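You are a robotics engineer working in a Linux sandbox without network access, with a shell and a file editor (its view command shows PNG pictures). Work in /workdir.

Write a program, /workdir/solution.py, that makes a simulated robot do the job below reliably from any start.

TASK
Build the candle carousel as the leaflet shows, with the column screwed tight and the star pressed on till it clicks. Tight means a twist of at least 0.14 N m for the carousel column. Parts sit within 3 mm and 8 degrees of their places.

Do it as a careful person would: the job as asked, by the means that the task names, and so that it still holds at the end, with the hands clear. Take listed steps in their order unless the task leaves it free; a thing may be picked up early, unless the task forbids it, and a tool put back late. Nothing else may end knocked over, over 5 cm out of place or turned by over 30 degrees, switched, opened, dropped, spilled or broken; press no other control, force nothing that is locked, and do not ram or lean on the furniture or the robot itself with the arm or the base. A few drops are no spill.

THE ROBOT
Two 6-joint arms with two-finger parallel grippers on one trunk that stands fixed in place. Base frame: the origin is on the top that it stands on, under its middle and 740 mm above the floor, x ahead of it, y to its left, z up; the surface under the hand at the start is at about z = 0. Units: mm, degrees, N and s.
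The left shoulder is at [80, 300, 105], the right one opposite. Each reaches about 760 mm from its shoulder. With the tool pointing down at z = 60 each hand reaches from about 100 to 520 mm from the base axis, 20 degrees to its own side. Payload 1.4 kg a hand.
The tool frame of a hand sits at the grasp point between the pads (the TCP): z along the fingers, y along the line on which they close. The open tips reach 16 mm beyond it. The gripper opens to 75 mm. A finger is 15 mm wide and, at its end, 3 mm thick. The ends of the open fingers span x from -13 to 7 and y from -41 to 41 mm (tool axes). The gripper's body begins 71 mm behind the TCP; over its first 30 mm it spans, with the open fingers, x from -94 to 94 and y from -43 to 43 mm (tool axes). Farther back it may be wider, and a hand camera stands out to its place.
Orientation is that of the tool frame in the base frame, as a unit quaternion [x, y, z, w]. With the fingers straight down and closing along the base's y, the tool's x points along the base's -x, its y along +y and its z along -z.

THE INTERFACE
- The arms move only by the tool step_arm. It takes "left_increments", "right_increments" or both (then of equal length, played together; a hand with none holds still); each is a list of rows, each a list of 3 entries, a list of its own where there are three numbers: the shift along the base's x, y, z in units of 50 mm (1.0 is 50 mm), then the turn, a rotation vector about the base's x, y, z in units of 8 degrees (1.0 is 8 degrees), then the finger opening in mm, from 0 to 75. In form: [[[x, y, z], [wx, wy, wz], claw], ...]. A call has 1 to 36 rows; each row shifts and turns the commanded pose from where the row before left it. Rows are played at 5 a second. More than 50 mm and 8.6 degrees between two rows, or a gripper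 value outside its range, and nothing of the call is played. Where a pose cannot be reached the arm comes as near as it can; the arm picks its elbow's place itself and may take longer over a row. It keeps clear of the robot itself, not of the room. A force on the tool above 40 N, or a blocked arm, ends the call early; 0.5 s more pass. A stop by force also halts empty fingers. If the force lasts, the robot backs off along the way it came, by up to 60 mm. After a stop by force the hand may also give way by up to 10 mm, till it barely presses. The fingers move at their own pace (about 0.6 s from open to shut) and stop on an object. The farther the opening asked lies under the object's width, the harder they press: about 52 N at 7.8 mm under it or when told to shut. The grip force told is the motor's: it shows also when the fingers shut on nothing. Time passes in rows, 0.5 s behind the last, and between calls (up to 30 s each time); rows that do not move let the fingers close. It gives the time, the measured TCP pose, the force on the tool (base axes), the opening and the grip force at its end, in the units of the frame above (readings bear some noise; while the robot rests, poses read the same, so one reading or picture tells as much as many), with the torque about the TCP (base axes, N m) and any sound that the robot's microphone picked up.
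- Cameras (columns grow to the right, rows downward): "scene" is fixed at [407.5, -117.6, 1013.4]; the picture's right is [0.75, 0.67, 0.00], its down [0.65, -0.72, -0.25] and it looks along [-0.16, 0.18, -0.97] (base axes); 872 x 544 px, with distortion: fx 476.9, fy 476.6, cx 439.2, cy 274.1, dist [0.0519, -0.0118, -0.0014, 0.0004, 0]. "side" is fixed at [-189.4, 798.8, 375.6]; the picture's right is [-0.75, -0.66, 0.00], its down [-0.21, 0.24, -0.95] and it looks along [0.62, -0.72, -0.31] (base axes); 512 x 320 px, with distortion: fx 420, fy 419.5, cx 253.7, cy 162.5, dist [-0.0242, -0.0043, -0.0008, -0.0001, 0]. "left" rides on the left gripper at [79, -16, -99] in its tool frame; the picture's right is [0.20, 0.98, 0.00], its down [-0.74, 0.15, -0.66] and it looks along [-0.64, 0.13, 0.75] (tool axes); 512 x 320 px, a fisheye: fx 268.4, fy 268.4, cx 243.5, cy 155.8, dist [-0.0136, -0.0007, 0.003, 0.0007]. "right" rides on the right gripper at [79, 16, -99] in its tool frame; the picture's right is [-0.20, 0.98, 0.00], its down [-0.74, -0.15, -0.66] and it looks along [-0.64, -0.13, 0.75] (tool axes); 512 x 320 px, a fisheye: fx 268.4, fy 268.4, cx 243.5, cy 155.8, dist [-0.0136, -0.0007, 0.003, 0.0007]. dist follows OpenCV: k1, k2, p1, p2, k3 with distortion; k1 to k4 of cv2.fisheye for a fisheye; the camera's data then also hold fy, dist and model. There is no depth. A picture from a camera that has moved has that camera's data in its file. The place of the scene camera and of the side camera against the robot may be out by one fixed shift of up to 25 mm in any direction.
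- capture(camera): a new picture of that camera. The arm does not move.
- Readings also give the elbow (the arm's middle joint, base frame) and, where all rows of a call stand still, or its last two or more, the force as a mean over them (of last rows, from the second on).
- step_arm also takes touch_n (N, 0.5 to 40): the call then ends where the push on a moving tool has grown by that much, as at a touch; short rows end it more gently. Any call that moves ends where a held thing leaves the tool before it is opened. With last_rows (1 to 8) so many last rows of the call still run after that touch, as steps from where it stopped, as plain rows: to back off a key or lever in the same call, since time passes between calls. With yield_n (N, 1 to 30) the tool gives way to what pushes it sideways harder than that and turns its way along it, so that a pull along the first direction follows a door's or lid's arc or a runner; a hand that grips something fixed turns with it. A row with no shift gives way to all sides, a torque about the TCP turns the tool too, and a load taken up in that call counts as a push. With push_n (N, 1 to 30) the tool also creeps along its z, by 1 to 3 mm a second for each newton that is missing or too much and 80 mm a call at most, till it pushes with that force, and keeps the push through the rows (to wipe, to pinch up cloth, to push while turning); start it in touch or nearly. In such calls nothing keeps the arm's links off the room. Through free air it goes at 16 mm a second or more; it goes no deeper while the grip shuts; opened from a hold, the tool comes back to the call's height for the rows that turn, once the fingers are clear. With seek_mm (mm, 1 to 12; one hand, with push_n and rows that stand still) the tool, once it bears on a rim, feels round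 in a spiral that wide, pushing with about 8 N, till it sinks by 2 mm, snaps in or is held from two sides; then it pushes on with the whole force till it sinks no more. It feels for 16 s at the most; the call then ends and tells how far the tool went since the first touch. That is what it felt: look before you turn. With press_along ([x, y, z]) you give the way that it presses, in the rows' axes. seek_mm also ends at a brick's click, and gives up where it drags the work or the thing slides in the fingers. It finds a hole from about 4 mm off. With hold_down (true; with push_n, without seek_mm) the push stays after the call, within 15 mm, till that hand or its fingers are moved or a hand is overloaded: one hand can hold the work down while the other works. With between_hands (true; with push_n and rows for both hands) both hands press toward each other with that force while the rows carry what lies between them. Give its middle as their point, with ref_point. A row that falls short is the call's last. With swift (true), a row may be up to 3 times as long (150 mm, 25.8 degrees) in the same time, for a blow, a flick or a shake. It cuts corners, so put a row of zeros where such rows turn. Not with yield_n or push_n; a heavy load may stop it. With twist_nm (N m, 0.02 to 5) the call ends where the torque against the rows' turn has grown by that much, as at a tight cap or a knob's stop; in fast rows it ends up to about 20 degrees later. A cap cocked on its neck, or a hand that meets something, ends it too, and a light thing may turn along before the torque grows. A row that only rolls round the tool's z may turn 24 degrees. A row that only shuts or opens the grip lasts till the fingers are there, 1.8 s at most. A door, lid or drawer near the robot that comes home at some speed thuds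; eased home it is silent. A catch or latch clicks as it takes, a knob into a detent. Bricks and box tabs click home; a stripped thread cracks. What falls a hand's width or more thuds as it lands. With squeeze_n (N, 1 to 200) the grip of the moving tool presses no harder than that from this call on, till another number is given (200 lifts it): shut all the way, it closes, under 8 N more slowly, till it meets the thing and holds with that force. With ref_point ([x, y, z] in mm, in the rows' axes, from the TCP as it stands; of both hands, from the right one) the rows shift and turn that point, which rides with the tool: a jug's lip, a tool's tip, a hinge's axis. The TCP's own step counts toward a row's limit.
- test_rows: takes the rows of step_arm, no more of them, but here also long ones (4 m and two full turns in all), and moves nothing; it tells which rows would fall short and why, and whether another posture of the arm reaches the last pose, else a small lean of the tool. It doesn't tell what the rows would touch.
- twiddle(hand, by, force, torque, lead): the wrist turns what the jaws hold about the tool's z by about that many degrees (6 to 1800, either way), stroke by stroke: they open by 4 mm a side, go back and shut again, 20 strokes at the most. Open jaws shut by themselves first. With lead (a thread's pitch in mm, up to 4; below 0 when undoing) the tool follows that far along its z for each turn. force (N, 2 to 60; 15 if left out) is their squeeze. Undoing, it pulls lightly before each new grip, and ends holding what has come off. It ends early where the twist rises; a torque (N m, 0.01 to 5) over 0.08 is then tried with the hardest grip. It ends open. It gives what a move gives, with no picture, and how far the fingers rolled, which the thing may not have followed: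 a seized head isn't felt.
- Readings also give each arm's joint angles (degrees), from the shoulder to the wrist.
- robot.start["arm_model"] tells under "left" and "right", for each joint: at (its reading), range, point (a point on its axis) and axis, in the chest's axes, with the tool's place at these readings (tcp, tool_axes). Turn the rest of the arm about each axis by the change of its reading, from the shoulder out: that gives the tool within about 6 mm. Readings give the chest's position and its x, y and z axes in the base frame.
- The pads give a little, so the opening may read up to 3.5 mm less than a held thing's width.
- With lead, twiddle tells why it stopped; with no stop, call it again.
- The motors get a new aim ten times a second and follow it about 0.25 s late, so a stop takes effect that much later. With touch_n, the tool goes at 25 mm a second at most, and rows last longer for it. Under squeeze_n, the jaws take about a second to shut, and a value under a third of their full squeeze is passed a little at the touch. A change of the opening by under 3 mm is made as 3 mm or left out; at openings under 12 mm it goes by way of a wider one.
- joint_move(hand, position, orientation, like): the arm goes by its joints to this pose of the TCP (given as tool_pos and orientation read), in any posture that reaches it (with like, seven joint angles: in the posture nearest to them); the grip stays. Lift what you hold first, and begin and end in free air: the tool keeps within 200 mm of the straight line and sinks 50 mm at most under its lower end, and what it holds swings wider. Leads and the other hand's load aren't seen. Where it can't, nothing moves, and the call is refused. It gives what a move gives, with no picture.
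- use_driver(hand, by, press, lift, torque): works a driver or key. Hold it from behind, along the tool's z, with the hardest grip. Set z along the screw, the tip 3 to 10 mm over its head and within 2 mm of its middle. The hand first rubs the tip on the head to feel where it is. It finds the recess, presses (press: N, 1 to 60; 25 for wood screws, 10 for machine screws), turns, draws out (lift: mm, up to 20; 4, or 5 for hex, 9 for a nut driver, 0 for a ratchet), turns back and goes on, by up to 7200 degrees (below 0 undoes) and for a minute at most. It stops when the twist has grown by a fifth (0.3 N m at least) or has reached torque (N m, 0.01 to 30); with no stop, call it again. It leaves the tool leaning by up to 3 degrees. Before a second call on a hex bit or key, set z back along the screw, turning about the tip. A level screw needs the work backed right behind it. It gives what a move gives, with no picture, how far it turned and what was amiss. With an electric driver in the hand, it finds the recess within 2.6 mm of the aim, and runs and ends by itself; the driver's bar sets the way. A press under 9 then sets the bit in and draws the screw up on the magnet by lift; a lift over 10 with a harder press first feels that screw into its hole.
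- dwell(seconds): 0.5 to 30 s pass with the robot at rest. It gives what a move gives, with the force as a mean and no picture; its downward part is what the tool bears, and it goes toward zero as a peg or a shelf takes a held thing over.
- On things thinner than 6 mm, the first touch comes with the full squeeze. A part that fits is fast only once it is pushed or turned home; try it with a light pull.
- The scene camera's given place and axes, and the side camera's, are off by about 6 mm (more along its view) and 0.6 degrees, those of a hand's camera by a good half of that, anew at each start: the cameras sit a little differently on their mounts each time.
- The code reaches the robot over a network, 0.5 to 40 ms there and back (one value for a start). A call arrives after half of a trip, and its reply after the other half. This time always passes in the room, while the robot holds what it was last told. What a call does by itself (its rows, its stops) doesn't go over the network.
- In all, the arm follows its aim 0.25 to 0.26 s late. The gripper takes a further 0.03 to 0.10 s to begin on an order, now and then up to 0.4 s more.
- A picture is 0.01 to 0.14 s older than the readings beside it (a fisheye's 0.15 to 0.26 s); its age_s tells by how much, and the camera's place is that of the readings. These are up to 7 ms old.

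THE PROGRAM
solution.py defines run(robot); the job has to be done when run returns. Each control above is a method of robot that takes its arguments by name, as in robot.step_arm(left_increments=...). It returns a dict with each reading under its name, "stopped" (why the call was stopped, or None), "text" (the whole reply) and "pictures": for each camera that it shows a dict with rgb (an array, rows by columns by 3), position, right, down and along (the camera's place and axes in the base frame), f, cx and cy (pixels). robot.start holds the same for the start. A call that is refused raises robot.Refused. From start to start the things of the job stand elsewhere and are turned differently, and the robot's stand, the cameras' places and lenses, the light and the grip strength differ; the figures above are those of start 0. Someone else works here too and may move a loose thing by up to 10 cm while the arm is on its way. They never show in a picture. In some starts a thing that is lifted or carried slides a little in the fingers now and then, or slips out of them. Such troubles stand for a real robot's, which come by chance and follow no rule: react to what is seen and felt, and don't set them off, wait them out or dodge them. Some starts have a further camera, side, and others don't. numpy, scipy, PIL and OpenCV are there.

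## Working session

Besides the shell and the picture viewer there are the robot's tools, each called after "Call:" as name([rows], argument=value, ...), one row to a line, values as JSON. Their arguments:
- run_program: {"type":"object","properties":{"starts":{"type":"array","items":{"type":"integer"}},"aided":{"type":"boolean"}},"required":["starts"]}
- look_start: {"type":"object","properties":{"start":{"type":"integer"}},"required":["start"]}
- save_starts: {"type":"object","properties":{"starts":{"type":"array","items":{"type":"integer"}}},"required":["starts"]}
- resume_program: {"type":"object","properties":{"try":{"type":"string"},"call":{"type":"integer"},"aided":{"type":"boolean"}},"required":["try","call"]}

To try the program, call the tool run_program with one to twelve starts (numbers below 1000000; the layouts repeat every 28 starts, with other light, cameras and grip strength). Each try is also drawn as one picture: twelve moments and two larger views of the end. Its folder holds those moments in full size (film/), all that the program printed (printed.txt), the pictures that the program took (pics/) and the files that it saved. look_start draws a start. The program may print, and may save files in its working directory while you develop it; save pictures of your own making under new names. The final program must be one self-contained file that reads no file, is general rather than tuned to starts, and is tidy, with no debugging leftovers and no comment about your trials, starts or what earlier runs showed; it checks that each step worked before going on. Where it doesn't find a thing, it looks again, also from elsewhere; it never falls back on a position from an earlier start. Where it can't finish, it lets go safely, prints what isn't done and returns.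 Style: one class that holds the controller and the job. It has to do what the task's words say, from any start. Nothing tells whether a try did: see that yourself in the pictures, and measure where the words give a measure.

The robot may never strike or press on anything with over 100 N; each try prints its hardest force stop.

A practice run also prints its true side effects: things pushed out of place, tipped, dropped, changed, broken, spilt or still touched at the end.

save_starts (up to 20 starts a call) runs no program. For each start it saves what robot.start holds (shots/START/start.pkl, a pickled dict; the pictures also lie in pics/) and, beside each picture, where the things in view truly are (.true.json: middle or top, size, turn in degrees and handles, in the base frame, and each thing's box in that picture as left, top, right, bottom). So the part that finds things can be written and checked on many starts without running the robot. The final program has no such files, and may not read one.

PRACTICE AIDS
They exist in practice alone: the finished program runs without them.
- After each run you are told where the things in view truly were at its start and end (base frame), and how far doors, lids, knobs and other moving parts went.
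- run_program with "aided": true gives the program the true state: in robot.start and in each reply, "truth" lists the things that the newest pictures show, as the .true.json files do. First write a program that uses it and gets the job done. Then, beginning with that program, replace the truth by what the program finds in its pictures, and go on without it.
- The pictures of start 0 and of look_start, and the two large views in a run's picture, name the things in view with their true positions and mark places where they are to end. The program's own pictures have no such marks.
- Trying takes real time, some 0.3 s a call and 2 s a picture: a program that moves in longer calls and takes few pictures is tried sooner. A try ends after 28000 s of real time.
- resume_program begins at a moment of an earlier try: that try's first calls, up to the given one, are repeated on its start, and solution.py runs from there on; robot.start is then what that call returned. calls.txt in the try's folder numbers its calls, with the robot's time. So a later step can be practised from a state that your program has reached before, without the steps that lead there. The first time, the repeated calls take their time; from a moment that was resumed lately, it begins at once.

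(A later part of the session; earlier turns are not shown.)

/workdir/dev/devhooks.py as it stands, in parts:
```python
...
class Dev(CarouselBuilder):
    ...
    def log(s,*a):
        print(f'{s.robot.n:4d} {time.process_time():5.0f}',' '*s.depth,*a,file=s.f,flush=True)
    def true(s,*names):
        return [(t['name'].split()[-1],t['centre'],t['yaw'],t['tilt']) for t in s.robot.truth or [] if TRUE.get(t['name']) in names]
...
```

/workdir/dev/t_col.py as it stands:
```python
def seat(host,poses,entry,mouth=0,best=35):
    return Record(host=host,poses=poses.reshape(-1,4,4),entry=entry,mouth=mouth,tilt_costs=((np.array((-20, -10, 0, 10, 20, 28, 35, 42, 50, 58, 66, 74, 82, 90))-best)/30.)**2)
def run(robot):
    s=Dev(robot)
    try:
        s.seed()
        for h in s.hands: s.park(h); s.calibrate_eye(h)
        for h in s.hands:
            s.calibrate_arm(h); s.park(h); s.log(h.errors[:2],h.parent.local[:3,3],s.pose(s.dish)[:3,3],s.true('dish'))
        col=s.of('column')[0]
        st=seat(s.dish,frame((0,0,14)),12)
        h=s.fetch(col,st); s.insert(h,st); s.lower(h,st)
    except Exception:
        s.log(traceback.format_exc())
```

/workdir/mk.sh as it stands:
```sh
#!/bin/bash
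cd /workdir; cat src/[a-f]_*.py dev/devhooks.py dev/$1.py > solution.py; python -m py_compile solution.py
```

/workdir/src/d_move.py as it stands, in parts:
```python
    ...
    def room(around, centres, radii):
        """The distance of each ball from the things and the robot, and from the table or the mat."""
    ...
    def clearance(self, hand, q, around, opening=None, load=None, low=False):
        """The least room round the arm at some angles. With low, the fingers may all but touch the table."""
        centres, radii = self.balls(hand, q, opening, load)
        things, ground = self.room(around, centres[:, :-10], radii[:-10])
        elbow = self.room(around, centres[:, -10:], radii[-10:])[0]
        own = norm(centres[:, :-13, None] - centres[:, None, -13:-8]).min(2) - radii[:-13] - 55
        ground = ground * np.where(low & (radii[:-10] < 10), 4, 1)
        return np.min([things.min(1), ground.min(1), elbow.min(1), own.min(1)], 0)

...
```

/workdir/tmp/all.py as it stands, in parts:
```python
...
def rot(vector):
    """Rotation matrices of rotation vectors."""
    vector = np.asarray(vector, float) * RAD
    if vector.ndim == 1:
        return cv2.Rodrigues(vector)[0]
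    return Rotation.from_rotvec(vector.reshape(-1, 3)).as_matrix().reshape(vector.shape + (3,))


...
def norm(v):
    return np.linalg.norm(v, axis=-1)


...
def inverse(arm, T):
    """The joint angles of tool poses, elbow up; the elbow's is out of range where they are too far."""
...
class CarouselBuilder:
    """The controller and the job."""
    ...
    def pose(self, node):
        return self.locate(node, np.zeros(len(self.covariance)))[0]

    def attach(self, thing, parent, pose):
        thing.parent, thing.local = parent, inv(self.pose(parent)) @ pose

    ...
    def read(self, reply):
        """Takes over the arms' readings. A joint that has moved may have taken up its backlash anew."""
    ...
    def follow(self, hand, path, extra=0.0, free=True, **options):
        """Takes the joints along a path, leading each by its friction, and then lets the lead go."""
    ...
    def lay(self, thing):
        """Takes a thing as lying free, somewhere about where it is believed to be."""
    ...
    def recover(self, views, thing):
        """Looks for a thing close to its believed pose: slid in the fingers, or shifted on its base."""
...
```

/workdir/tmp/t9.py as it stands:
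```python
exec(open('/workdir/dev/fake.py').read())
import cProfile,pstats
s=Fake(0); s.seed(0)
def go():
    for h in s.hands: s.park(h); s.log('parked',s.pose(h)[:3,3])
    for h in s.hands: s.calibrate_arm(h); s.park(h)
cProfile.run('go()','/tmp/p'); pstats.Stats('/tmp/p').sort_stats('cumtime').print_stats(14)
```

```bash
cd /workdir && python - <<'E'
import re
p='src/d_move.py'; s=open(p).read()
s=s.replace("""        things, ground = self.room(around, centres[:, :-10], radii[:-10])
""","""        things, ground = self.room(around, centres[:, :-13], radii[:-13])
""").replace("low & (radii[:-10] < 10)","low & (radii[:-13] < 10)")
open(p,'w').write(s)
E
cat >> dev/devhooks.py <<'E'
def cheat_recover(s,views,thing):
    if CarouselBuilder.recover(s,views,thing): return True
    if thing.parent is not None or not s.robot.truth: return False
    k=thing.name.split()[0]; c=s.true(k)
    if not c: return False
    _,centre,yaw,tilt=min(c,key=lambda t:norm(np.array(t[1])-s.pose(thing)[:3,3]))
    s.log('CHEAT',thing.name,centre,yaw)
    T=s.pose(thing); T[:2,3]=centre[:2]; T[:3,:3]=rot([0,0,yaw]); s.attach(thing,None,T); s.lay(thing)
    return CarouselBuilder.recover(s,views,thing)
Dev.cheat_recover=cheat_recover
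E
sed -i 's/^def run(robot):/Dev.recover=cheat_recover\ndef run(robot):/' dev/t_col.py; python tmp/t9.py | tail -32; ./mk.sh t_col
```

```text
   1     1  parked [235.47 347.13 299.37]
   2     1  parked [ 235.55 -346.87  299.4 ]
   2     1  > calibrate_arm left hand
   7     1  > calibrate_arm right hand
Wed Dec 30 04:56:14 2026    /tmp/p

         789250 function calls (788818 primitive calls) in 3.203 seconds

   Ordered by: cumulative time
   List reduced from 218 to 14 due to restriction <14>

   ncalls  tottime  percall  cumtime  percall filename:lineno(function)
        1    0.000    0.000    3.203    3.203 {built-in method builtins.exec}
        1    0.000    0.000    3.203    3.203 <string>:1(<module>)
        1    0.000    0.000    3.203    3.203 /workdir/tmp/t9.py:4(go)
       12    0.005    0.000    2.921    0.243 /workdir/tmp/all.py:804(travel)
       12    0.072    0.006    2.885    0.240 /workdir/tmp/all.py:744(route)
      268    0.042    0.000    1.904    0.007 /workdir/tmp/all.py:714(clearance)
        4    0.000    0.000    1.824    0.456 /workdir/tmp/all.py:854(park)
      544    1.292    0.002    1.485    0.003 /workdir/tmp/all.py:700(room)
        2    0.000    0.000    1.377    0.688 /workdir/tmp/all.py:1235(g)
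        2    0.000    0.000    1.377    0.688 /workdir/tmp/all.py:933(calibrate_arm)
        8    0.002    0.000    1.376    0.172 /workdir/tmp/all.py:858(watch)
      789    0.121    0.000    0.934    0.001 /workdir/tmp/all.py:667(balls)
      493    0.013    0.000    0.678    0.001 /workdir/tmp/all.py:739(way)
      817    0.008    0.000    0.601    0.001 /workdir/tmp/all.py:302(loads)
```

Call:
run_program(starts=[0,9], aided=true)

```text
start 0: the program ran to its end; ended at 209 s after 139 calls; force stops 0; side effects: chime column is still touched; picture: runs/009_start0/film.png
truly, at the start (base frame, mm): carousel dish middle [316.0, 99.0, 21.0], turned -78.0 degrees; short red candle middle [270.0, 416.0, 51.0], turned -90.0 degrees; short red candle middle [270.0, 372.0, 51.0], turned -90.0 degrees; short red candle middle [270.0, 328.0, 51.0], turned -90.0 degrees; short red candle middle [270.0, 284.0, 51.0], turned -90.0 degrees; bell yoke middle [259.0, -118.0, 23.0], turned -17.0 degrees; chime bell middle [216.0, -197.0, 20.0], turned 78.0 degrees; chime bell middle [374.0, -283.0, 20.0], turned -86.0 degrees; carousel collar middle [379.0, 306.0, 19.0], turned 54.0 degrees; vane wheel middle [496.0, -212.0, 19.0], turned 115.0 degrees; carousel column middle [430.0, -45.0, 97.0], turned -90.0 degrees; top star middle [328.0, 465.0, 15.0], turned -45.0 degrees; candle rack middle [270.0, 350.0, 18.0], turned -90.0 degrees; carousel leaflet middle [600.0, 301.0, 133.0], turned -89.0 degrees; blue prep board middle [340.0, 100.0, 4.0], turned -90.0 degrees
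truly, at the end (base frame, mm): carousel dish middle [316.0, 99.0, 21.0], turned -78.0 degrees; short red candle middle [270.0, 416.0, 51.0], turned -90.0 degrees; short red candle middle [270.0, 372.0, 51.0], turned -90.0 degrees; short red candle middle [270.0, 328.0, 51.0], turned -90.0 degrees; short red candle middle [270.0, 284.0, 51.0], turned -90.0 degrees; bell yoke middle [259.0, -118.0, 23.0], turned -17.0 degrees; chime bell middle [216.0, -197.0, 20.0], turned 78.0 degrees; chime bell middle [374.0, -283.0, 20.0], turned -86.0 degrees; carousel collar middle [379.0, 306.0, 19.0], turned 54.0 degrees; vane wheel middle [496.0, -212.0, 19.0], turned 115.0 degrees; carousel column middle [317.0, 99.0, 127.0], turned -61.0 degrees; top star middle [328.0, 465.0, 15.0], turned -45.0 degrees; blue prep board middle [340.0, 100.0, 4.0], turned -90.0 degrees; candle rack middle [270.0, 350.0, 18.0], turned -90.0 degrees; carousel leaflet middle [600.0, 301.0, 133.0], turned -89.0 degrees

start 9: the program ran to its end; ended at 222 s after 144 calls; force stops 0; side effects: chime column is still touched; picture: runs/009_start9/film.png
truly, at the start (base frame, mm): carousel dish middle [290.0, 150.0, 21.0], turned -90.0 degrees; short red candle middle [220.0, 466.0, 51.0], turned -90.0 degrees; short red candle middle [220.0, 422.0, 51.0], turned -90.0 degrees; short red candle middle [220.0, 378.0, 51.0], turned -90.0 degrees; short red candle middle [220.0, 334.0, 51.0], turned -90.0 degrees; bell yoke middle [134.0, -11.0, 22.0], turned -154.0 degrees; chime bell middle [157.0, -238.0, 20.0], turned 51.0 degrees; chime bell middle [265.0, 8.0, 20.0], turned -30.0 degrees; carousel collar middle [384.0, 308.0, 19.0], turned -91.0 degrees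; vane wheel middle [362.0, -192.0, 20.0], turned -164.0 degrees; carousel column middle [380.0, 5.0, 97.0], turned -90.0 degrees; top star middle [326.0, 312.0, 15.0], turned 89.0 degrees; carousel leaflet middle [550.0, 377.0, 133.0], turned -89.0 degrees; blue prep board middle [290.0, 150.0, 4.0], turned -90.0 degrees; candle rack middle [220.0, 400.0, 18.0], turned -90.0 degrees
truly, at the end (base frame, mm): carousel dish middle [289.0, 146.0, 21.0], turned -93.0 degrees; short red candle middle [220.0, 466.0, 51.0], turned -90.0 degrees; short red candle middle [220.0, 422.0, 51.0], turned -90.0 degrees; short red candle middle [220.0, 378.0, 51.0], turned -90.0 degrees; short red candle middle [220.0, 334.0, 51.0], turned -90.0 degrees; bell yoke middle [134.0, -11.0, 22.0], turned -154.0 degrees; chime bell middle [157.0, -238.0, 20.0], turned 51.0 degrees; chime bell middle [265.0, 8.0, 20.0], turned -30.0 degrees; carousel collar middle [384.0, 308.0, 19.0], turned -91.0 degrees; vane wheel middle [362.0, -192.0, 20.0], turned -164.0 degrees; carousel column middle [284.0, 144.0, 128.0], turned -74.0 degrees; top star middle [326.0, 312.0, 15.0], turned 89.0 degrees; blue prep board middle [290.0, 150.0, 4.0], turned -90.0 degrees; candle rack middle [220.0, 400.0, 18.0], turned -90.0 degrees; carousel leaflet middle [550.0, 377.0, 133.0], turned -89.0 degrees
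```

```bash
cd /workdir && cat runs/009_start0/log.txt | cut -c1-220
```

```text
   5     1  eye left [0.88 0.81] [-0.5   0.98  3.63]
  10     1  eye right [0.92 0.83] [0.43 0.58 0.69]
  10     1  > calibrate_arm left hand
  12     1   look dish:0.62/823 candle:0.14/24 candle 2:0.16/65 candle 3:0.27/77 candle 4:0.30/85 rack:0.20/312 sur 5
  14     2   look dish:0.66/948 candle 2:0.30/31 sur 5
  16     2   look dish:0.66/980 sur 5
  18     3   look dish:0.65/921 sur 2
  19     3  [[-0.55 -0.5   0.31 -1.   -0.98  1.58]
 [ 0.    0.03  0.05  0.05  0.01 -0.  ]] [-2.11  1.12 -0.88] [317.    98.65   8.18] [('dish', [316.0, 99.0, 21.0], -78.0, 0)]
  19     3  > calibrate_arm right hand
  21     3   look dish:0.64/819 sur 1
  23     3   look dish:0.72/973 column:0.27/112 sur 3
  25     3   look dish:0.66/864 yoke:0.22/258 sur 2
  27     4   look dish:0.60/993 sur 4
  28     4  [[-0.4  -0.7   0.49 -1.23 -1.69 -0.08]
 [ 0.    0.05  0.03  0.06  0.01  0.  ]] [-0.99 -1.4  -0.86] [317.7   98.93   8.39] [('dish', [316.0, 99.0, 21.0], -78.0, 0)]
  28     5  plan column right tilt 42 stop None
  28     5  > pick right hand column
  30     5   look column:0.69/184 sur 2
  32     5   look column:0.66/224 sur 2
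  34     5   trim [ 1.4  0.8 -3.7  0.  -0.1 -0. ] -> [-0.4  0.7  0.   0.1 -0.2  0. ] 1
  35     5   look column:0.75/240 sur 3
  36     5   grip column gap 7.2 pad in part [  0.   -0.  135.3]
  38     5   look column:0.68/168 sur 2
  38     5  > insert right hand
  40     6   look dish:0.68/1770 sur 2
  43     6   look dish:0.66/935 column:0.62/285 sur 3
  48     6   trim [ 4.4 19.   0.4  2.2 -1.3 -0. ] -> [ 0.8  1.   1.3  1.  -1.5  0. ] 5
  50     7   look dish:0.66/880 column:0.63/275 sur 3
  55     7   trim [ 2.  -0.5  1.3  1.1 -1.5  0. ] -> [-0.5  3.6  1.1  1.4 -1.3 -0.2] 5
  57     7   look dish:0.65/883 column:0.64/276 star:0.25/9 sur 2
  62     7   trim [ 1.   4.4  1.3  1.5 -1.4  0. ] -> [ 2.3  3.6  0.6  1.5 -1.3 -0.1] 5
  64     8   look dish:0.64/867 column:0.64/271 star:0.25/9 sur 1
  69     8   trim [ 1.9  4.4  0.5  1.6 -1.4  0. ] -> [ 1.4 -0.5 -0.3  1.  -1.5  0.2] 5
  71     8   look dish:0.64/859 column:0.65/265 star:0.12/9 sur 4
  76     8   trim [ 1.2 -1.1 -0.3  0.9 -1.5  0. ] -> [ 3.7  5.   0.6  1.5 -1.8 -0. ] 5
  78     9   look dish:0.66/883 column:0.64/272 star:0.07/8 sur 1
  83     9   trim [ 3.7  4.5  0.6  1.5 -1.7  0. ] -> [ 1.8  5.5  0.6  1.8 -1.5 -0.2] 5
  85     9   look dish:0.67/878 column:0.64/268 star:0.19/9 sur 1
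  90     9   trim [ 1.7  5.9  0.6  1.8 -1.5  0. ] -> [-0.8  0.8  0.2  1.3 -1.4  0. ] 5
  92    10   look dish:0.66/860 column:0.65/264 star:0.16/9 sur 1
  97    10   trim [-0.2  0.   0.2  1.3 -1.4  0. ] -> [ 3.1  3.7  0.5  1.6 -1.7  0. ] 5
  99    11   look dish:0.66/876 column:0.65/272 star:0.17/9 sur 1
 104    11   trim [ 3.1  4.2  0.6  1.6 -1.7  0. ] -> [ 2.4  2.5  1.9  1.  -1.4 -0.1] 5
 106    11   look dish:0.67/880 column:0.64/278 star:0.22/9 sur 1
 111    11   trim [ 2.5  2.1  2.   1.  -1.4  0. ] -> [ 2.8  2.9  1.   1.  -1.1 -0.2] 5
 113    12   look dish:0.65/868 column:0.63/274 star:0.24/9 sur 1
 118    12   trim [ 2.6  4.   0.9  1.  -1.1  0. ] -> [ 1.   0.8  0.4  0.6 -1.1  0.1] 5
 120    12   look dish:0.65/861 column:0.65/270 star:0.24/9 sur 1
 125    12   trim [ 1.4  0.2  0.4  0.6 -1.1  0. ] -> [ 1.8  4.7  1.1  0.9 -1.2 -0.2] 5
 127    12   look dish:0.66/863 column:0.65/270 star:0.15/11 sur 2
 132    12   trim [ 0.5  3.   0.8  0.7 -1.   0. ] -> [ 0.9  3.3  0.2  0.6 -1.1 -0. ] 5
 134    13   look dish:0.66/868 column:0.65/273 star:0.32/14 sur 2
 139    13   trim [ 2.2  5.2  0.5  0.8 -1.3  0. ] -> [ 2.   2.4  1.2  0.7 -1.4  0. ] 5
 139    13   !! RuntimeError('the column does not come into line')
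 139    13  Traceback (most recent call last):
  File "solution.py", line 1267, in run
    h=s.fetch(col,st); s.insert(h,st); s.lower(h,st)
                       ~~~~~~~~^^^^^^
  File "solution.py", line 1237, in g
    try: return f(s,*a,**k)
                ~^^^^^^^^^^
  File "solution.py", line 1124, in insert
    rate = self.line_up(hand, seat)
  File "solution.py", line 1108, in line_up
    raise RuntimeError(f"the {part.name} does not come into line")
RuntimeError: the column does not come into line
```

```bash
cd /workdir && tail -62 runs/009_start9/log.txt | cut -c1-220
```

```text
 [ 0.   -0.02  0.02  0.01 -0.02  0.  ]] [ 7.12  1.31 -1.27] [289.16 148.39   8.3 ] [('dish', [290.0, 150.0, 21.0], -90.0, 0)]
  19     5  > calibrate_arm right hand
  21     5   look dish:0.27/788 mat:0.30/295 bell 2:0.15/57 wheel:0.31/21 column:0.19/278 sur 3 REGAIN [0.61 0.61 0.42 0.85]
  23     6   look dish:0.61/993 sur 3
  25     6   look dish:0.62/841 yoke:0.28/12 sur 4
  27     6   look dish:0.58/864 sur 4
  28     7  [[-0.64 -0.38  0.5  -0.45 -2.02  1.78]
 [ 0.    0.04  0.05  0.06  0.03 -0.  ]] [-0.85 -4.07 -0.64] [289.69 148.34   8.5 ] [('dish', [290.0, 150.0, 21.0], -90.0, 0)]
  28     7  plan column right tilt 42 stop None
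  28     7  > pick right hand column
  30     7   look column:0.45/178 sur 1
  32     7   look column:0.43/212 sur 1
  37     7   trim [ 2.5  1.5 -0.6  0.2 -0.2 -0.1] -> [ 0.5 -0.3 -0.2 -0.1 -0.1 -0.1] 4
  38     8   look column:0.61/235 sur 2
  39     8   trim [ 1.2 -1.1 -0.5 -0.2 -0.1 -0.3] -> [ 0.5 -0.4 -0.6 -0.   0.  -0. ] 1
  40     8   look column:0.63/232 sur 1
  41     8   grip column gap 7.5 pad in part [  0.1  -0.1 136. ]
  43     8   look column:0.53/163 sur 0
  43     8  > insert right hand
  45     8   look dish:0.52/1660 candle 3:0.38/37 sur 5
  48     9   look dish:0.52/862 column:0.57/294 yoke:0.37/132 wheel:0.36/104 sur 9
  53     9   trim [ 9.9 16.1  0.6  2.4 -1.4  0. ] -> [ 3.2  5.8  2.3  2.3 -0.9 -0.3] 5
  55    10   look dish:0.51/806 column:0.56/290 yoke:0.37/132 wheel:0.34/106 sur 8
  60    10   trim [ 1.2  2.1  1.6  1.8 -0.7 -0. ] -> [-0.3  4.6  1.6  2.2 -0.4 -0.5] 5
  62    10   look dish:0.54/818 column:0.58/290 candle 2:0.24/6 wheel:0.36/106 sur 5
  67    11   trim [ 1.4  7.1  1.9  2.4 -0.5 -0. ] -> [ 3.1  1.1  2.2  1.9 -0.6 -0.1] 5
  69    11   look dish:0.54/821 column:0.58/293 candle 2:0.29/7 sur 3
  74    11   trim [ 3.4  2.8  2.4  2.1 -0.7 -0. ] -> [ 3.5  1.1  2.6  1.9 -0.5  0.3] 5
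  76    12   look dish:0.55/815 column:0.56/291 candle:0.34/7 sur 2
  81    12   trim [ 1.3  2.   2.7  2.  -0.5 -0. ] -> [ 0.7  3.4  3.   2.1 -0.3 -0.1] 5
  83    12   look dish:0.55/828 column:0.58/295 candle:0.39/8 wheel:0.39/106 sur 2
  88    12   trim [ 2.   3.2  3.   2.1 -0.3 -0. ] -> [ 1.8  1.8  3.1  1.8 -0.3  0. ] 5
  90    13   look dish:0.55/824 column:0.58/295 candle:0.39/8 wheel:0.36/106 sur 1
  95    13   trim [ 1.7  1.9  3.1  1.8 -0.4 -0. ] -> [ 1.5  3.1  2.9  2.  -0.1 -0.3] 5
  97    14   look dish:0.55/819 column:0.58/294 candle:0.29/6 candle 2:0.37/9 wheel:0.38/106 sur 1
 102    14   trim [ 0.7  3.5  2.9  2.  -0.  -0. ] -> [ 0.8  1.7  1.9  1.7  0.4 -0.1] 5
 104    15   look dish:0.56/788 column:0.57/291 candle:0.29/6 candle 2:0.29/7 sur 1
 109    15   trim [-0.3  2.1  1.8  1.6  0.5 -0. ] -> [-0.6  2.7  3.2  1.6  0.2  0.2] 5
 111    15   look dish:0.55/818 column:0.58/297 wheel:0.37/106 sur 2
 116    15   trim [ 1.4  2.3  3.2  1.7  0.2 -0. ] -> [ 1.3  2.9  3.9  1.6  0.7 -0.1] 5
 118    16   look dish:0.55/831 column:0.59/303 sur 1
 123    16   trim [ 0.1  3.1  4.   1.6  0.7 -0. ] -> [-3.8  2.5  5.1  0.9  1.   0.6] 5
 125    17   look dish:0.35/834 column:0.55/306 wheel:0.40/106 sur 13 REGAIN [0.44 0.39 0.48 0.77]
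 130    17   trim [-0.9 -0.1  5.6  0.9 -0.  -0. ] -> [ 3.5  4.6  1.3 -0.6 -0.1  0.2] 5
 132    18   look dish:0.35/790 column:0.60/294 sur 7 REGAIN [0.53 0.52 0.52 0.8 ]
 137    18   trim [ 1.4  3.1  1.1 -0.1  0.2  0. ] -> [ 1.9  3.2  0.7  0.1  0.9 -0.4] 5
 139    18   look dish:0.54/776 column:0.60/294 sur 1
 144    18   trim [1.6 3.6 0.7 0.1 0.9 0. ] -> [ 4.5  4.3  1.   0.3  0.9 -0.1] 5
 144    18   !! RuntimeError('the column does not come into line')
 144    18  Traceback (most recent call last):
  File "solution.py", line 1267, in run
    h=s.fetch(col,st); s.insert(h,st); s.lower(h,st)
                       ~~~~~~~~^^^^^^
  File "solution.py", line 1237, in g
    try: return f(s,*a,**k)
                ~^^^^^^^^^^
  File "solution.py", line 1124, in insert
    rate = self.line_up(hand, seat)
  File "solution.py", line 1108, in line_up
    raise RuntimeError(f"the {part.name} does not come into line")
RuntimeError: the column does not come into line
```

```bash
cd /workdir && cat >> dev/devhooks.py <<'E'
def logged_follow(s,hand,path,extra=0.0,free=True,**k):
    q0=hand.q.copy(); a0=inverse(hand.arm,hand.aim); fr=hand.friction.copy()
    try: return CarouselBuilder.follow(s,hand,path,extra,free,**k)
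    finally:
        if getattr(s,'moves',None) is None: s.moves=open('moves.txt','w')
        print(s.robot.n,hand.side[0],len(path),'want',np.array(path[-1])-q0,'miss',hand.q-path[-1],'fr',fr,'ex',extra,'q',hand.q.round(),file=s.moves,flush=True)
Dev.follow=logged_follow
E
./mk.sh t_col
```

```text
(no output)
```

Call:
run_program(starts=[0], aided=true)

```text
start 0: the program ran to its end; ended at 209 s after 140 calls; force stops 0; side effects: chime column is still touched; picture: runs/010_start0/film.png
truly, at the start (base frame, mm): carousel dish middle [316.0, 99.0, 21.0], turned -78.0 degrees; short red candle middle [270.0, 416.0, 51.0], turned -90.0 degrees; short red candle middle [270.0, 372.0, 51.0], turned -90.0 degrees; short red candle middle [270.0, 328.0, 51.0], turned -90.0 degrees; short red candle middle [270.0, 284.0, 51.0], turned -90.0 degrees; bell yoke middle [259.0, -118.0, 23.0], turned -17.0 degrees; chime bell middle [216.0, -197.0, 20.0], turned 78.0 degrees; chime bell middle [374.0, -283.0, 20.0], turned -86.0 degrees; carousel collar middle [379.0, 306.0, 19.0], turned 54.0 degrees; vane wheel middle [496.0, -212.0, 19.0], turned 115.0 degrees; carousel column middle [430.0, -45.0, 97.0], turned -90.0 degrees; top star middle [328.0, 465.0, 15.0], turned -45.0 degrees; candle rack middle [270.0, 350.0, 18.0], turned -90.0 degrees; carousel leaflet middle [600.0, 301.0, 133.0], turned -89.0 degrees; blue prep board middle [340.0, 100.0, 4.0], turned -90.0 degrees
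truly, at the end (base frame, mm): carousel dish middle [316.0, 99.0, 21.0], turned -78.0 degrees; short red candle middle [270.0, 416.0, 51.0], turned -90.0 degrees; short red candle middle [270.0, 372.0, 51.0], turned -90.0 degrees; short red candle middle [270.0, 328.0, 51.0], turned -90.0 degrees; short red candle middle [270.0, 284.0, 51.0], turned -90.0 degrees; bell yoke middle [259.0, -118.0, 23.0], turned -17.0 degrees; chime bell middle [216.0, -197.0, 20.0], turned 78.0 degrees; chime bell middle [374.0, -283.0, 20.0], turned -86.0 degrees; carousel collar middle [379.0, 306.0, 19.0], turned 54.0 degrees; vane wheel middle [496.0, -212.0, 19.0], turned 115.0 degrees; carousel column middle [316.0, 95.0, 123.0], turned -59.0 degrees; top star middle [328.0, 465.0, 15.0], turned -45.0 degrees; blue prep board middle [340.0, 100.0, 4.0], turned -90.0 degrees; candle rack middle [270.0, 350.0, 18.0], turned -90.0 degrees; carousel leaflet middle [600.0, 301.0, 133.0], turned -89.0 degrees
```

```bash
cd /workdir && cat runs/010_start0/moves.txt | sed 's/  */ /g' | cut -c1-190 | head -70
```

```text
1 l 14 want [-15.5 -66.97 23.67 -9.44 0.7 -0.6 ] miss [ 0.21 -0.14 0.34 0.04 0.41 -0.1 ] fr [0.3 0.75 0.65 0.6 0.4 0.4 ] ex 0.0 q [-15. -42. 100. 70. 90. -0.]
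6 r 14 want [-15.56 -68.12 26.41 -11.59 0.58 -0.59] miss [ 0.48 -0.26 -0.1 0.44 0.62 0.29] fr [0.3 0.75 0.65 0.6 0.4 0.4 ] ex 0.0 q [-15. -42. 100. 70. 91. 0.]
11 l 10 want [45.57 25.62 12.46 -1.3 0.59 0.57] miss [-0.02 0.1 0.2 -0.26 0.04 0.25] fr [0.32 0.74 0.62 0.6 0.4 0.4 ] ex 0.0 q [ 30. -16. 113. 68. 90. 0.]
13 l 13 want [ 8.76 21.39 -9.83 2.66 5.02 66.5 ] miss [ 0.04 0.14 -0.02 0.36 -0.21 0.08] fr [0.32 0.73 0.6 0.58 0.4 0.4 ] ex 0.0 q [ 39. 5. 103. 72. 95. 67.]
15 l 18 want [-15.83 -24.01 35.1 -42.81 -16.64 -87.45] miss [ 0.11 0.01 -0.14 0.08 0.29 0.03] fr [0.32 0.71 0.59 0.54 0.42 0.39] ex 0.0 q [ 23. -19. 138. 29. 79. -20.]
17 l 14 want [30.34 -2.19 -7.33 23.79 35.82 67.99] miss [-0.06 -0.38 0.17 -0.07 0.08 -0.18] fr [0.33 0.71 0.61 0.55 0.45 0.4 ] ex 0.0 q [ 53. -21. 131. 53. 114. 47.]
19 l 13 want [-68.37 -20.53 -30.92 17.49 -24.46 -47.41] miss [ 0.48 0.21 -0.34 -0.01 0.52 0.41] fr [0.34 0.67 0.63 0.56 0.44 0.41] ex 0.0 q [-15. -42. 100. 70. 91. 0.]
20 r 16 want [ 66.6 57.95 -18.72 -2.19 0.15 2.73] miss [-0.28 -0.18 0.28 -0.34 0.3 -0.02] fr [0.35 0.72 0.66 0.64 0.4 0.4 ] ex 0.0 q [52. 16. 81. 68. 91. 3.]
22 r 10 want [ -4.27 23.43 -22.9 3.4 -12.15 -48.62] miss [ 0.05 -0.06 0.1 -0.17 0.24 0.04] fr [0.38 0.74 0.69 0.61 0.4 0.4 ] ex 0.0 q [ 48. 39. 59. 71. 79. -46.]
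24 r 16 want [ 20.42 -32.72 52.55 -32.32 37.43 88.75] miss [-0.02 0.09 0.03 0.3 -0.11 -0.06] fr [0.38 0.75 0.7 0.63 0.42 0.41] ex 0.0 q [ 68. 6. 111. 39. 117. 43.]
26 r 15 want [-22.45 16.3 -19.09 1.27 -41.45 -72.94] miss [ 0.12 -0.2 0.3 0.03 0.22 0.25] fr [0.38 0.76 0.69 0.66 0.44 0.41] ex 0.0 q [ 46. 22. 92. 40. 75. -30.]
28 r 20 want [-60.94 -64.45 7.68 29.66 14.71 29.59] miss [ 0.16 -0.37 0.61 -0.17 0.34 0.27] fr [0.39 0.78 0.72 0.65 0.46 0.44] ex 0.0 q [-15. -42. 101. 70. 90. 0.]
29 r 14 want [ 51.3 46.14 -6.36 -29.13 5.77 5.25] miss [-0.09 -0.31 0.39 -0.05 -0.01 0.17] fr [0.41 0.74 0.66 0.67 0.42 0.41] ex 0.0 q [36. 3. 95. 41. 96. 6.]
31 r 5 want [-0.65 4.16 0.39 -4.53 -0.78 -1.17] miss [ 0.02 -0.09 0.25 0.09 0.36 0.09] fr [0.42 0.77 0.7 0.66 0.42 0.39] ex 0.0 q [36. 8. 95. 36. 96. 5.]
33 r 5 want [-0.02 2.04 -0.31 -2.01 -0.48 -0.17] miss [-0.04 0.12 -0.14 0.42 0.2 -0.14] fr [0.42 0.78 0.7 0.67 0.42 0.39] ex 0.0 q [36. 10. 95. 35. 95. 4.]
34 r 3 want [ 0. 0.38 0. -0.72 -0.28 0. ] miss [-0.06 0.28 -0.02 0.22 -0.04 -0. ] fr [0.42 0.77 0.7 0.72 0.42 0.39] ex [0. 0. 0. 0. 0. 0.] q [36. 10. 95. 34. 95. 4.]
35 r 3 want [ 0. -0.27 0. -0.2 0. 0.29] miss [-0.02 0.19 0.05 -0.28 0.01 0. ] fr [0.42 0.77 0.7 0.72 0.42 0.39] ex [0. 0. 0. 0. 0. 0.] q [36. 10. 95. 34. 95. 5.]
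38 r 8 want [-0.03 0.26 -7.13 6.86 -0.02 -0.02] miss [ 0.04 0.58 0.69 0.73 -0. 0.04] fr [0.42 0.77 0.7 0.72 0.42 0.39] ex 0.0 q [36. 11. 88. 42. 95. 5.]
40 l 14 want [ 44.7 -6.32 58.99 -51.64 0.13 -2.3 ] miss [ 0.64 -0.06 0.11 -0.21 0.52 0.47] fr [0.38 0.7 0.59 0.56 0.49 0.45] ex 0.0 q [ 31. -48. 159. 18. 91. -1.]
42 r 9 want [ 21.63 5.18 -10.31 3. -3.59 -4.09] miss [-0.19 0.35 0.56 0.59 -0.18 -0.1 ] fr [0.42 0.77 0.77 0.64 0.42 0.39] ex 0.0 q [57. 17. 78. 45. 91. 0.]
45 r 3 want [ 0. 0.16 0. -1.53 0. 0.61] miss [ 0.1 0.29 0.25 0.55 0.12 -0.24] fr [0.44 0.73 0.83 0.58 0.41 0.38] ex [0. 0. 0. 0. 0. 0.] q [57. 17. 79. 44. 91. 1.]
46 r 3 want [ 0. -0.45 0. -0.74 0. 0.13] miss [-0.21 0.52 -0.03 0.65 -0.13 -0.12] fr [0.44 0.73 0.83 0.64 0.41 0.38] ex [0. 0. 0. 0. 0. 0.] q [57. 17. 79. 44. 91. 1.]
47 r 3 want [ 0. -0.51 0. -0.62 0. 0.58] miss [-0.03 0.5 -0. 0.51 -0.07 -0.16] fr [0.44 0.73 0.83 0.64 0.41 0.38] ex [0. 0.15 0. 0. 0. 0.15] q [57. 17. 79. 44. 91. 1.]
48 r 3 want [ 0. -0.5 0. -0.5 0. 0.13] miss [-0.04 0.5 0.03 0.34 -0.14 -0.11] fr [0.44 0.73 0.83 0.64 0.41 0.38] ex [0. 0.3 0. 0. 0. 0. ] q [57. 17. 79. 44. 91. 1.]
49 r 3 want [ 0. -0.52 0. -0.36 0. 0. ] miss [-0.09 0.49 -0.01 0.3 -0.08 -0.04] fr [0.44 0.73 0.83 0.64 0.41 0.38] ex [0. 0.45 0. 0. 0. 0.15] q [57. 17. 79. 44. 91. 1.]
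52 r 3 want [ 0. -0.45 0. -0.36 0. -0.51] miss [-0.02 0.45 -0. 0.46 -0.11 -0.17] fr [0.44 0.73 0.83 0.64 0.41 0.38] ex [0. 0. 0. 0. 0. 0.] q [57. 17. 79. 44. 91. 0.]
53 r 3 want [ 0. -0.45 0. -0.45 0. 0. ] miss [-0.16 0.45 -0. 0.46 -0.12 -0.1 ] fr [0.44 0.73 0.83 0.64 0.41 0.38] ex [0. 0.15 0. 0. 0. 0. ] q [57. 17. 79. 44. 91. 0.]
54 r 3 want [ 0. -0.45 0. -0.46 0. 0.42] miss [-0.06 0.49 -0.03 0.56 -0.17 -0.21] fr [0.44 0.73 0.83 0.64 0.41 0.38] ex [0. 0.3 0. 0.15 0. 0. ] q [56. 17. 79. 44. 91. 1.]
55 r 3 want [ 0. -0.46 0. -0.54 0. 0. ] miss [-0.22 0.36 0.02 0.37 -0.13 -0.11] fr [0.44 0.73 0.83 0.64 0.41 0.38] ex [0. 0.45 0. 0. 0. 0. ] q [56. 17. 79. 44. 90. 0.]
56 r 3 want [ 0. -0.37 0. -0.38 0. 0.66] miss [-0.07 0.33 0.03 0.28 -0.16 -0.26] fr [0.44 0.73 0.83 0.64 0.41 0.38] ex [0. 0. 0. 0. 0. 0.] q [56. 17. 79. 44. 90. 1.]
59 r 3 want [ 0. -0.41 0. -0.26 0. 0.53] miss [ 0.08 0.4 0.06 0.22 -0.02 -0.24] fr [0.44 0.73 0.83 0.64 0.41 0.38] ex [0. 0. 0. 0. 0. 0.] q [56. 17. 79. 44. 90. 1.]
60 r 3 want [ 0. -0.43 0. -0.27 0. 0. ] miss [-0.08 0.4 0.15 0.21 -0.09 0.01] fr [0.44 0.73 0.83 0.64 0.41 0.38] ex [0. 0.15 0. 0.15 0. 0. ] q [56. 17. 79. 44. 90. 1.]
61 r 3 want [ 0. -0.49 0. -0.33 0. 0. ] miss [-0.05 0.47 -0.01 0.24 -0.01 -0.01] fr [0.44 0.73 0.83 0.64 0.41 0.38] ex [0. 0.3 0. 0.3 0. 0. ] q [56. 17. 79. 43. 90. 1.]
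62 r 3 want [ 0. -0.47 0. -0.23 0. 0.15] miss [ 0.04 0.47 0.01 0.32 -0.02 -0.16] fr [0.44 0.73 0.83 0.64 0.41 0.38] ex [0. 0.45 0. 0. 0. 0. ] q [56. 17. 79. 44. 90. 1.]
63 r 3 want [ 0. -0.48 0. -0.33 0. 0. ] miss [-0.03 0.1 0.14 0.17 -0.06 -0. ] fr [0.44 0.73 0.83 0.64 0.41 0.38] ex [0. 0.6 0. 0. 0. 0.15] q [56. 17. 79. 43. 90. 1.]
66 r 3 want [ 0. -0.14 0. -0.25 0. 0. ] miss [-0.07 0.16 0.01 0.26 -0.02 0.03] fr [0.44 0.73 0.83 0.64 0.41 0.38] ex [0. 0. 0. 0. 0. 0.] q [56. 17. 79. 43. 90. 1.]
67 r 3 want [ 0. -0.16 0. -0.27 0. 0.12] miss [-0.1 0.14 0.04 0.33 -0.21 -0.05] fr [0.44 0.73 0.83 0.64 0.41 0.38] ex [0. 0.15 0. 0.15 0. 0. ] q [56. 17. 79. 43. 90. 1.]
68 r 3 want [ 0. -0.16 0. -0.36 0. 0. ] miss [-0.01 0.15 -0.03 0.33 0.01 -0.01] fr [0.44 0.73 0.83 0.64 0.41 0.38] ex [0. 0.3 0. 0.3 0. 0.15] q [56. 17. 79. 43. 90. 1.]
69 r 3 want [ 0. 0. 0. -0.31 0. 0. ] miss [0.07 0.06 0.33 0.14 0.09 0.09] fr [0.44 0.73 0.83 0.64 0.41 0.38] ex [0. 0.45 0. 0.45 0. 0. ] q [56. 17. 79. 43. 90. 1.]
70 r 3 want [ 0. -0.39 0. -0.39 0. -0.14] miss [ 0. 0.33 0.06 0.45 0.02 -0.22] fr [0.44 0.73 0.83 0.64 0.41 0.38] ex [0. 0. 0. 0. 0. 0.] q [56. 17. 80. 43. 90. 1.]
73 r 3 want [ 0. -0.39 0. -0.52 0. 0.17] miss [-0.03 0.41 0.11 0.32 -0.11 0.01] fr [0.44 0.73 0.83 0.64 0.41 0.38] ex [0. 0. 0. 0. 0. 0.] q [56. 17. 80. 43. 90. 1.]
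74 r 3 want [ 0. -0.47 0. -0.4 0. -0.14] miss [-0.02 0.47 0.02 0.61 -0.1 -0.27] fr [0.44 0.73 0.83 0.64 0.41 0.38] ex [0. 0.15 0. 0. 0. 0. ] q [56. 17. 80. 43. 90. 1.]
75 r 3 want [ 0. -0.48 0. -0.63 0. 0.12] miss [-0.05 0.46 -0. 0.33 -0.09 -0.12] fr [0.44 0.73 0.83 0.64 0.41 0.38] ex [0. 0.3 0. 0. 0. 0. ] q [56. 17. 80. 43. 90. 1.]
76 r 3 want [ 0. -0.46 0. -0.33 0. 0.11] miss [ 0.11 0.36 0.08 0.21 -0.1 0.17] fr [0.44 0.73 0.83 0.64 0.41 0.38] ex [0. 0.45 0. 0. 0. 0.15] q [56. 16. 80. 43. 90. 1.]
77 r 3 want [ 0. -0.41 0. -0.28 0. -0.73] miss [-0.01 0.44 0.11 0.4 -0.02 -0.14] fr [0.44 0.73 0.83 0.64 0.41 0.38] ex [0. 0. 0. 0. 0. 0.] q [56. 17. 80. 43. 90. 0.]
80 r 3 want [ 0. -0.51 0. -0.49 -0.77 -1.01] miss [-0.18 0.49 0.4 0.29 -0.22 0. ] fr [0.44 0.73 0.83 0.64 0.41 0.38] ex [0. 0. 0. 0. 0. 0.] q [56. 16. 80. 43. 89. -1.]
81 r 3 want [ 0. -0.71 0. -0.6 0. 0.14] miss [-0.03 0.44 0.44 0.3 -0.1 -0.05] fr [0.44 0.73 0.83 0.64 0.41 0.38] ex [0. 0.15 0. 0. 0. 0. ] q [56. 16. 81. 43. 89. -1.]
82 r 3 want [ 0. -0.69 0. -0.64 0. 0. ] miss [-0.06 0.59 0.17 0.32 -0.09 -0.01] fr [0.44 0.73 0.83 0.64 0.41 0.38] ex [0. 0. 0. 0. 0. 0.] q [56. 16. 81. 42. 88. -1.]
83 r 3 want [ 0. -0.69 0. -0.46 0. 0. ] miss [-0.01 0.71 0.08 0.28 -0.02 0.03] fr [0.44 0.73 0.83 0.64 0.41 0.38] ex [0. 0. 0. 0. 0. 0.] q [56. 16. 81. 42. 88. -1.]
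84 r 3 want [ 0. -0.75 0. -0.35 0. 0. ] miss [-0. 0.51 0.4 0.13 0. 0. ] fr [0.44 0.73 0.83 0.64 0.41 0.38] ex [0. 0.15 0. 0. 0. 0. ] q [56. 16. 81. 42. 88. -1.]
87 r 3 want [ 0. -0.72 0. -0.35 0. -0.4 ] miss [-0.04 0.65 0.12 0.25 -0.08 -0.24] fr [0.44 0.73 0.83 0.64 0.41 0.38] ex [0. 0. 0. 0. 0. 0.] q [56. 16. 81. 42. 88. -1.]
88 r 3 want [ 0. -0.72 0. -0.34 0. 0.2 ] miss [-0.04 0.62 0.33 -0.02 -0.04 -0.2 ] fr [0.44 0.73 0.83 0.64 0.41 0.38] ex [0. 0.15 0. 0. 0. 0. ] q [56. 16. 82. 41. 88. -1.]
89 r 3 want [ 0. -0.81 0. -0.24 0. 0.27] miss [ 0.01 0.78 0.17 0.02 -0.06 -0.17] fr [0.44 0.73 0.83 0.64 0.41 0.38] ex [0. 0. 0. 0. 0. 0.15] q [56. 16. 82. 41. 88. -1.]
90 r 3 want [ 0. -0.87 0. -0.15 0. 0. ] miss [-0.08 0.81 0.12 0.04 -0.13 0.03] fr [0.44 0.73 0.83 0.64 0.41 0.38] ex [0. 0.15 0. 0. 0. 0. ] q [56. 16. 82. 41. 88. -1.]
91 r 3 want [ 0. -0.93 0. 0. 0. 0. ] miss [ 0.03 0.82 0.2 -0.18 0.02 0. ] fr [0.44 0.73 0.83 0.64 0.41 0.38] ex [0. 0.3 0. 0. 0. 0. ] q [56. 16. 82. 41. 88. -1.]
94 r 3 want [ 0. -0.91 0. -0.24 0. -0.19] miss [-0.04 0.79 0.21 0.06 -0.12 -0.22] fr [0.44 0.73 0.83 0.64 0.41 0.38] ex [0. 0. 0. 0. 0. 0.] q [56. 15. 82. 41. 88. -2.]
95 r 3 want [ 0. -0.91 0. -0.23 0. 0.1 ] miss [-0.11 0.83 0.16 0.08 -0.18 -0.01] fr [0.44 0.73 0.83 0.64 0.41 0.38] ex [0. 0. 0. 0. 0. 0.] q [56. 15. 83. 41. 88. -1.]
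96 r 3 want [ 0. -0.92 0. -0.21 0. 0. ] miss [-0.05 0.89 0.08 0.12 0.01 -0.01] fr [0.44 0.73 0.83 0.64 0.41 0.38] ex [0. 0. 0. 0. 0. 0.] q [55. 15. 83. 40. 88. -2.]
97 r 3 want [ 0. -0.94 0. -0.18 0. 0.21] miss [-0.03 0.75 0.4 -0.22 -0.11 -0.2 ] fr [0.44 0.73 0.83 0.64 0.41 0.38] ex [0. 0.15 0. 0. 0. 0. ] q [55. 15. 83. 40. 88. -2.]
98 r 3 want [ 0. -1.01 0. 0. -0.74 -1.43] miss [0.08 0.85 0.05 0.15 0.12 0.03] fr [0.44 0.73 0.83 0.64 0.41 0.38] ex [0. 0. 0. 0. 0. 0.15] q [56. 15. 83. 40. 87. -3.]
101 r 3 want [ 0. -0.86 0. -0.26 0. 0.13] miss [-0.07 0.74 0.08 0.22 0.03 -0.01] fr [0.44 0.73 0.83 0.64 0.41 0.39] ex [0. 0. 0. 0. 0. 0.] q [55. 15. 83. 40. 87. -3.]
102 r 3 want [ 0. -0.79 0. -0.29 0. 0.32] miss [-0.09 0.79 0.03 0.3 -0.19 -0.25] fr [0.44 0.73 0.83 0.64 0.41 0.39] ex [0. 0. 0. 0.15 0. 0. ] q [55. 15. 83. 40. 87. -3.]
103 r 3 want [ 0. -0.8 0. -0.32 0. 0.17] miss [-0.07 0.62 0.05 0.42 -0.22 -0.04] fr [0.44 0.73 0.83 0.64 0.41 0.39] ex [0. 0.15 0. 0.3 0. 0.15] q [55. 15. 83. 40. 87. -3.]
104 r 3 want [ 0. -0.64 0. -0.46 0. -0.18] miss [-0.17 0.63 0.11 0.33 -0.21 -0.22] fr [0.44 0.73 0.83 0.64 0.41 0.39] ex [0. 0. 0. 0. 0. 0.] q [55. 15. 83. 40. 86. -3.]
105 r 3 want [ 0. -0.68 0. -0.42 0. 0.39] miss [-0. 0.68 -0. 0.42 -0.09 -0.19] fr [0.44 0.73 0.83 0.64 0.41 0.39] ex [0. 0.15 0. 0. 0. 0. ] q [55. 15. 83. 40. 86. -3.]
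108 r 3 want [ 0. -0.65 0. -0.41 0. 0. ] miss [ 0. 0.64 0.03 0.35 0. -0.22] fr [0.44 0.73 0.83 0.64 0.41 0.39] ex [0. 0. 0. 0. 0. 0.] q [55. 15. 83. 40. 86. -3.]
109 r 3 want [ 0. -0.66 0. -0.37 0. 0.24] miss [-0.09 0.56 0.29 0.15 -0.08 -0.24] fr [0.44 0.73 0.83 0.64 0.41 0.39] ex [0. 0.15 0. 0.15 0. 0. ] q [55. 14. 84. 40. 86. -3.]
110 r 3 want [ 1.2 -0.76 0. -0.36 1.81 0. ] miss [-0.23 0.75 0.05 0.31 -0.33 0.01] fr [0.44 0.73 0.83 0.64 0.41 0.39] ex [0. 0. 0. 0. 0. 0.15] q [56. 14. 84. 40. 88. -3.]
111 r 3 want [ 0. -0.78 0. -0.35 0. 0.11] miss [-0.15 0.25 0.24 0.32 -0.02 -0.08] fr [0.44 0.73 0.83 0.64 0.44 0.39] ex [0. 0.15 0. 0.15 0. 0. ] q [56. 14. 84. 40. 88. -3.]
112 r 3 want [ 0. 0. -0.65 0. 0. 0.55] miss [-0.12 0.06 0.05 0.51 -0.16 -0.26] fr [0.44 0.73 0.83 0.64 0.44 0.39] ex [0. 0. 0. 0.3 0. 0.15] q [56. 14. 83. 40. 88. -3.]
```

```bash
cd /workdir && cat dev/e4.py dev/e5.py dev/lib1.py; ls runs runs/006* runs/007*; head -c 5000 runs/007*/printed.txt
```

```text
import kin
def run(robot):
    d = D(robot); st=robot.start
    A={h:kin.Arm(st['arm_model'][h],np.array(st['chest position'])) for h in('left','right')}
    T = {t['name']:t for t in st['truth']}
    dish = np.array(T['carousel dish']['centre'])
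    def q(h):
        return A[h].ik(*d.pose(h),np.array(d.last[h+'_joint angles'])[[0,1,3,4,5,6]])[0]
    d.go('left', [330,300,200], ori(0,30),hold=2)
    d.go('right', [300,-280,220], ori(10,30),hold=2)
    if abs(dish[0]-316)<2:
        d.go('right', [290,-60,300], ori(75,60),hold=2)
        d.go('left', [330,180,250], ori(-15,45),hold=2)
        for o,roll in((75,0),(20,0),(75,90),(20,90),(75,-90),(75,45)):
            d.go('left', [330,180,250], ori(-15,45)@rz(roll),op=o,hold=3); d.cap('right','other')
        d.go('right', [300,-280,220], ori(10,30),hold=2)
        d.go('left', [400,200,200], ori(-10,45),hold=2)
        for p,az,t in(([505,170,75],-5,30),([500,200,110],-10,35),([505,170,130],-15,40),([470,380,90],0,35)):
            d.go('left',p,ori(az,t),hold=3); d.cap('left','leaflet')
        d.go('left', [330,300,200], ori(0,30),hold=2)
    rng=np.random.default_rng(1); out=[]
    for h,up,tilt in(('left',110,25),('right',190,45)):
        d.go(h, dish+[0,0,up+30], ori(azim(h,dish),tilt),hold=2)
        d.go(h, dish+[0,0,up], ori(azim(h,dish),tilt),hold=2)
        q0=A[h].ik(*d.cmd[h],q(h))[0]; qc=q0.copy()
        for k in range(50):
            if k%5==4: d.upd(robot.dwell(seconds=3.)); hold=-1
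            else:
                qc=q0+rng.uniform(-1,1,6)*np.array([1.2,2.5,2.5,2,1.5,1.5]); hold=int(rng.integers(0,4))
                d.go(h,*A[h].fk(qc),n=1,hold=hold,quiet=True)
            out.append((h,hold,qc.copy(),q(h),d.last['time']))
            if h=='left' and k%5>=2: d.cap(h,'dish')
        d.go(h, [330,300 if h=='left' else -300,220], ori(0,30),hold=2)
    pickle.dump(out,open('steps.pkl','wb'))
    d.save()
import kin
def run(robot):
    d = D(robot); st=robot.start
    A={h:kin.Arm(st['arm_model'][h],np.array(st['chest position'])) for h in('left','right')}
    T = {t['name']:t for t in st['truth']}
    dish = np.array(T['carousel dish']['centre'])
    def q(h):
        return A[h].ik(*d.pose(h),np.array(d.last[h+'_joint angles'])[[0,1,3,4,5,6]])[0]
    d.go('left', [330,300,200], ori(0,30),hold=2,quiet=True)
    d.go('right', [300,-280,220], ori(10,30),hold=2,quiet=True)
    rng=np.random.default_rng(1); out=[]
    for h,up,tilt in(('left',110,25),('right',190,45)):
        d.go(h, dish+[0,0,up+30], ori(azim(h,dish),tilt),hold=2,quiet=True)
        d.go(h, dish+[0,0,up], ori(azim(h,dish),tilt),hold=2,quiet=True)
        q0=A[h].ik(*d.cmd[h],q(h))[0]; qc=q0.copy()
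        for sg,n in((1,16),(-1,32),(1,28)):
            for k in range(n):
                qc=qc+sg*np.array([.05,.12,-.1,.1,.07,.07])
                d.go(h,*A[h].fk(qc),n=1,quiet=True)
                out.append((h,0,qc.copy(),q(h),d.last['time']))
        for k in range(30):
            n=int(rng.integers(4,12))
            qc=qc+(1 if k%4<2 else -1)*np.array([.05,.12,-.1,.1,.07,.07])*(14+rng.uniform(-3,3,6))
            d.go(h,*A[h].fk(qc),n=n,quiet=True)
            out.append((h,n,qc.copy(),q(h),d.last['time']))
        d.go(h, [330,300 if h=='left' else -300,220], ori(0,30),hold=2,quiet=True)
    pickle.dump(out,open('steps.pkl','wb'))
import numpy as np, pickle, os, time, sys
sys.path.insert(0,'/workdir/dev')
from scipy.spatial.transform import Rotation as Rot
import cv2
np.set_printoptions(precision=2, suppress=True, linewidth=160)
DOWN = np.diag([-1., 1., -1.])
def rz(a): return Rot.from_euler('z', a, degrees=True).as_matrix()
def ry(a): return Rot.from_euler('y', a, degrees=True).as_matrix()
def rx(a): return Rot.from_euler('x', a, degrees=True).as_matrix()
def ori(az, tilt): return rz(az) @ ry(-tilt) @ DOWN
def azim(h, p): return np.degrees(np.arctan2(p[1]-(300 if h=='left' else -300), p[0]-60))
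class D:
    def __init__(s, robot):
        s.r = robot; s.last = dict(robot.start); s.op = {h: s.last[h+'_opening'] for h in ('left','right')}
        s.log = []; s.cmd = {h: s.pose(h) for h in s.op}; s.moves=[]
    def pose(s, h):
        return np.array(s.last[h+'_tool_pos'], float), Rot.from_quat(s.last[h+'_orientation']).as_matrix()
    def upd(s, rep):
        s.last.update(rep); return rep
    def rows(s, dp, dw, op, step=30., turn=7., n=None, hold=0):
        if n is None: n = int(max(1, np.ceil(np.linalg.norm(dp)/step), np.ceil(np.linalg.norm(dw)/turn)))
        return [[list(map(float, np.asarray(dp)/n/50)), list(map(float, np.asarray(dw)/n/8)), float(op)] for _ in range(n)] + [[[0,0,0],[0,0,0],float(op)]]*hold
    def rel(s, h, dp, dw=(0,0,0), op=None, step=30., turn=7., n=None, hold=0, **kw):
        if op is not None: s.op[h] = op
        rows = s.rows(dp, dw, s.op[h], step, turn, n, hold)
        for i in range(0, len(rows), 36):
            rep = s.upd(s.r.step_arm(**{h+'_increments': rows[i:i+36]}, **kw))
            if rep['stopped']: print('STOP', rep['stopped']); break
        for k in rep:
            if 'out of reach' in k: print(k, rep[k])
        s.cmd[h] = (s.cmd[h][0]+dp, Rot.from_rotvec(np.radians(dw)).as_matrix() @ s.cmd[h][1])
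        s.moves.append((h, s.cmd[h], {k: v for k, v in rep.items() if k!='pictures'}))
        return rep
    def go(s, h, p, R=None, op=None, quiet=False, **kw):
        p0, R0 = s.cmd[h]
        if R is None: R = R0
        dw = np.degrees(Rot.from_matrix(R @ R0.T).as_rotvec())
        rep = s.rel(h, np.asarray(p, float)-p0, dw, op, **kw)
        p1, R1 = s.pose(h)
        if not quiet: print(h, 'go', np.asarray(p, float), 'err', p1-p, np.degrees(Rot.from_matrix(R1 @ R.T).as_rotvec()), 'F', rep[h+'_contact_force'], 'J', rep[h+'_joint angles'], 't', rep['time'])
        return rep
    def cap(s, cam, name=None):
        rep = s.upd(s.r.capture(camera=cam))
        s.log.append((name, cam, dict(rep), dict(s.cmd)))
        return rep['pictures'][cam]
    def save(s):
        pickle.dump((s.log, s.moves), open('log.pkl', 'wb'))
runs:
003_start0
004_start0
005_start0
005_start17
005_start9
006_start0
006_start12
007_start12
008_start0
009_start0
009_start9
010_start0

runs/006_start0:
calls.txt
film
film.png
log.pkl
pics
printed.txt
solution.py
steps.pkl

runs/006_start12:
calls.txt
film
film.png
log.pkl
pics
printed.txt
solution.py
steps.pkl

runs/007_start12:
calls.txt
film
film.png
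pics
printed.txt
solution.py
steps.pkl
```

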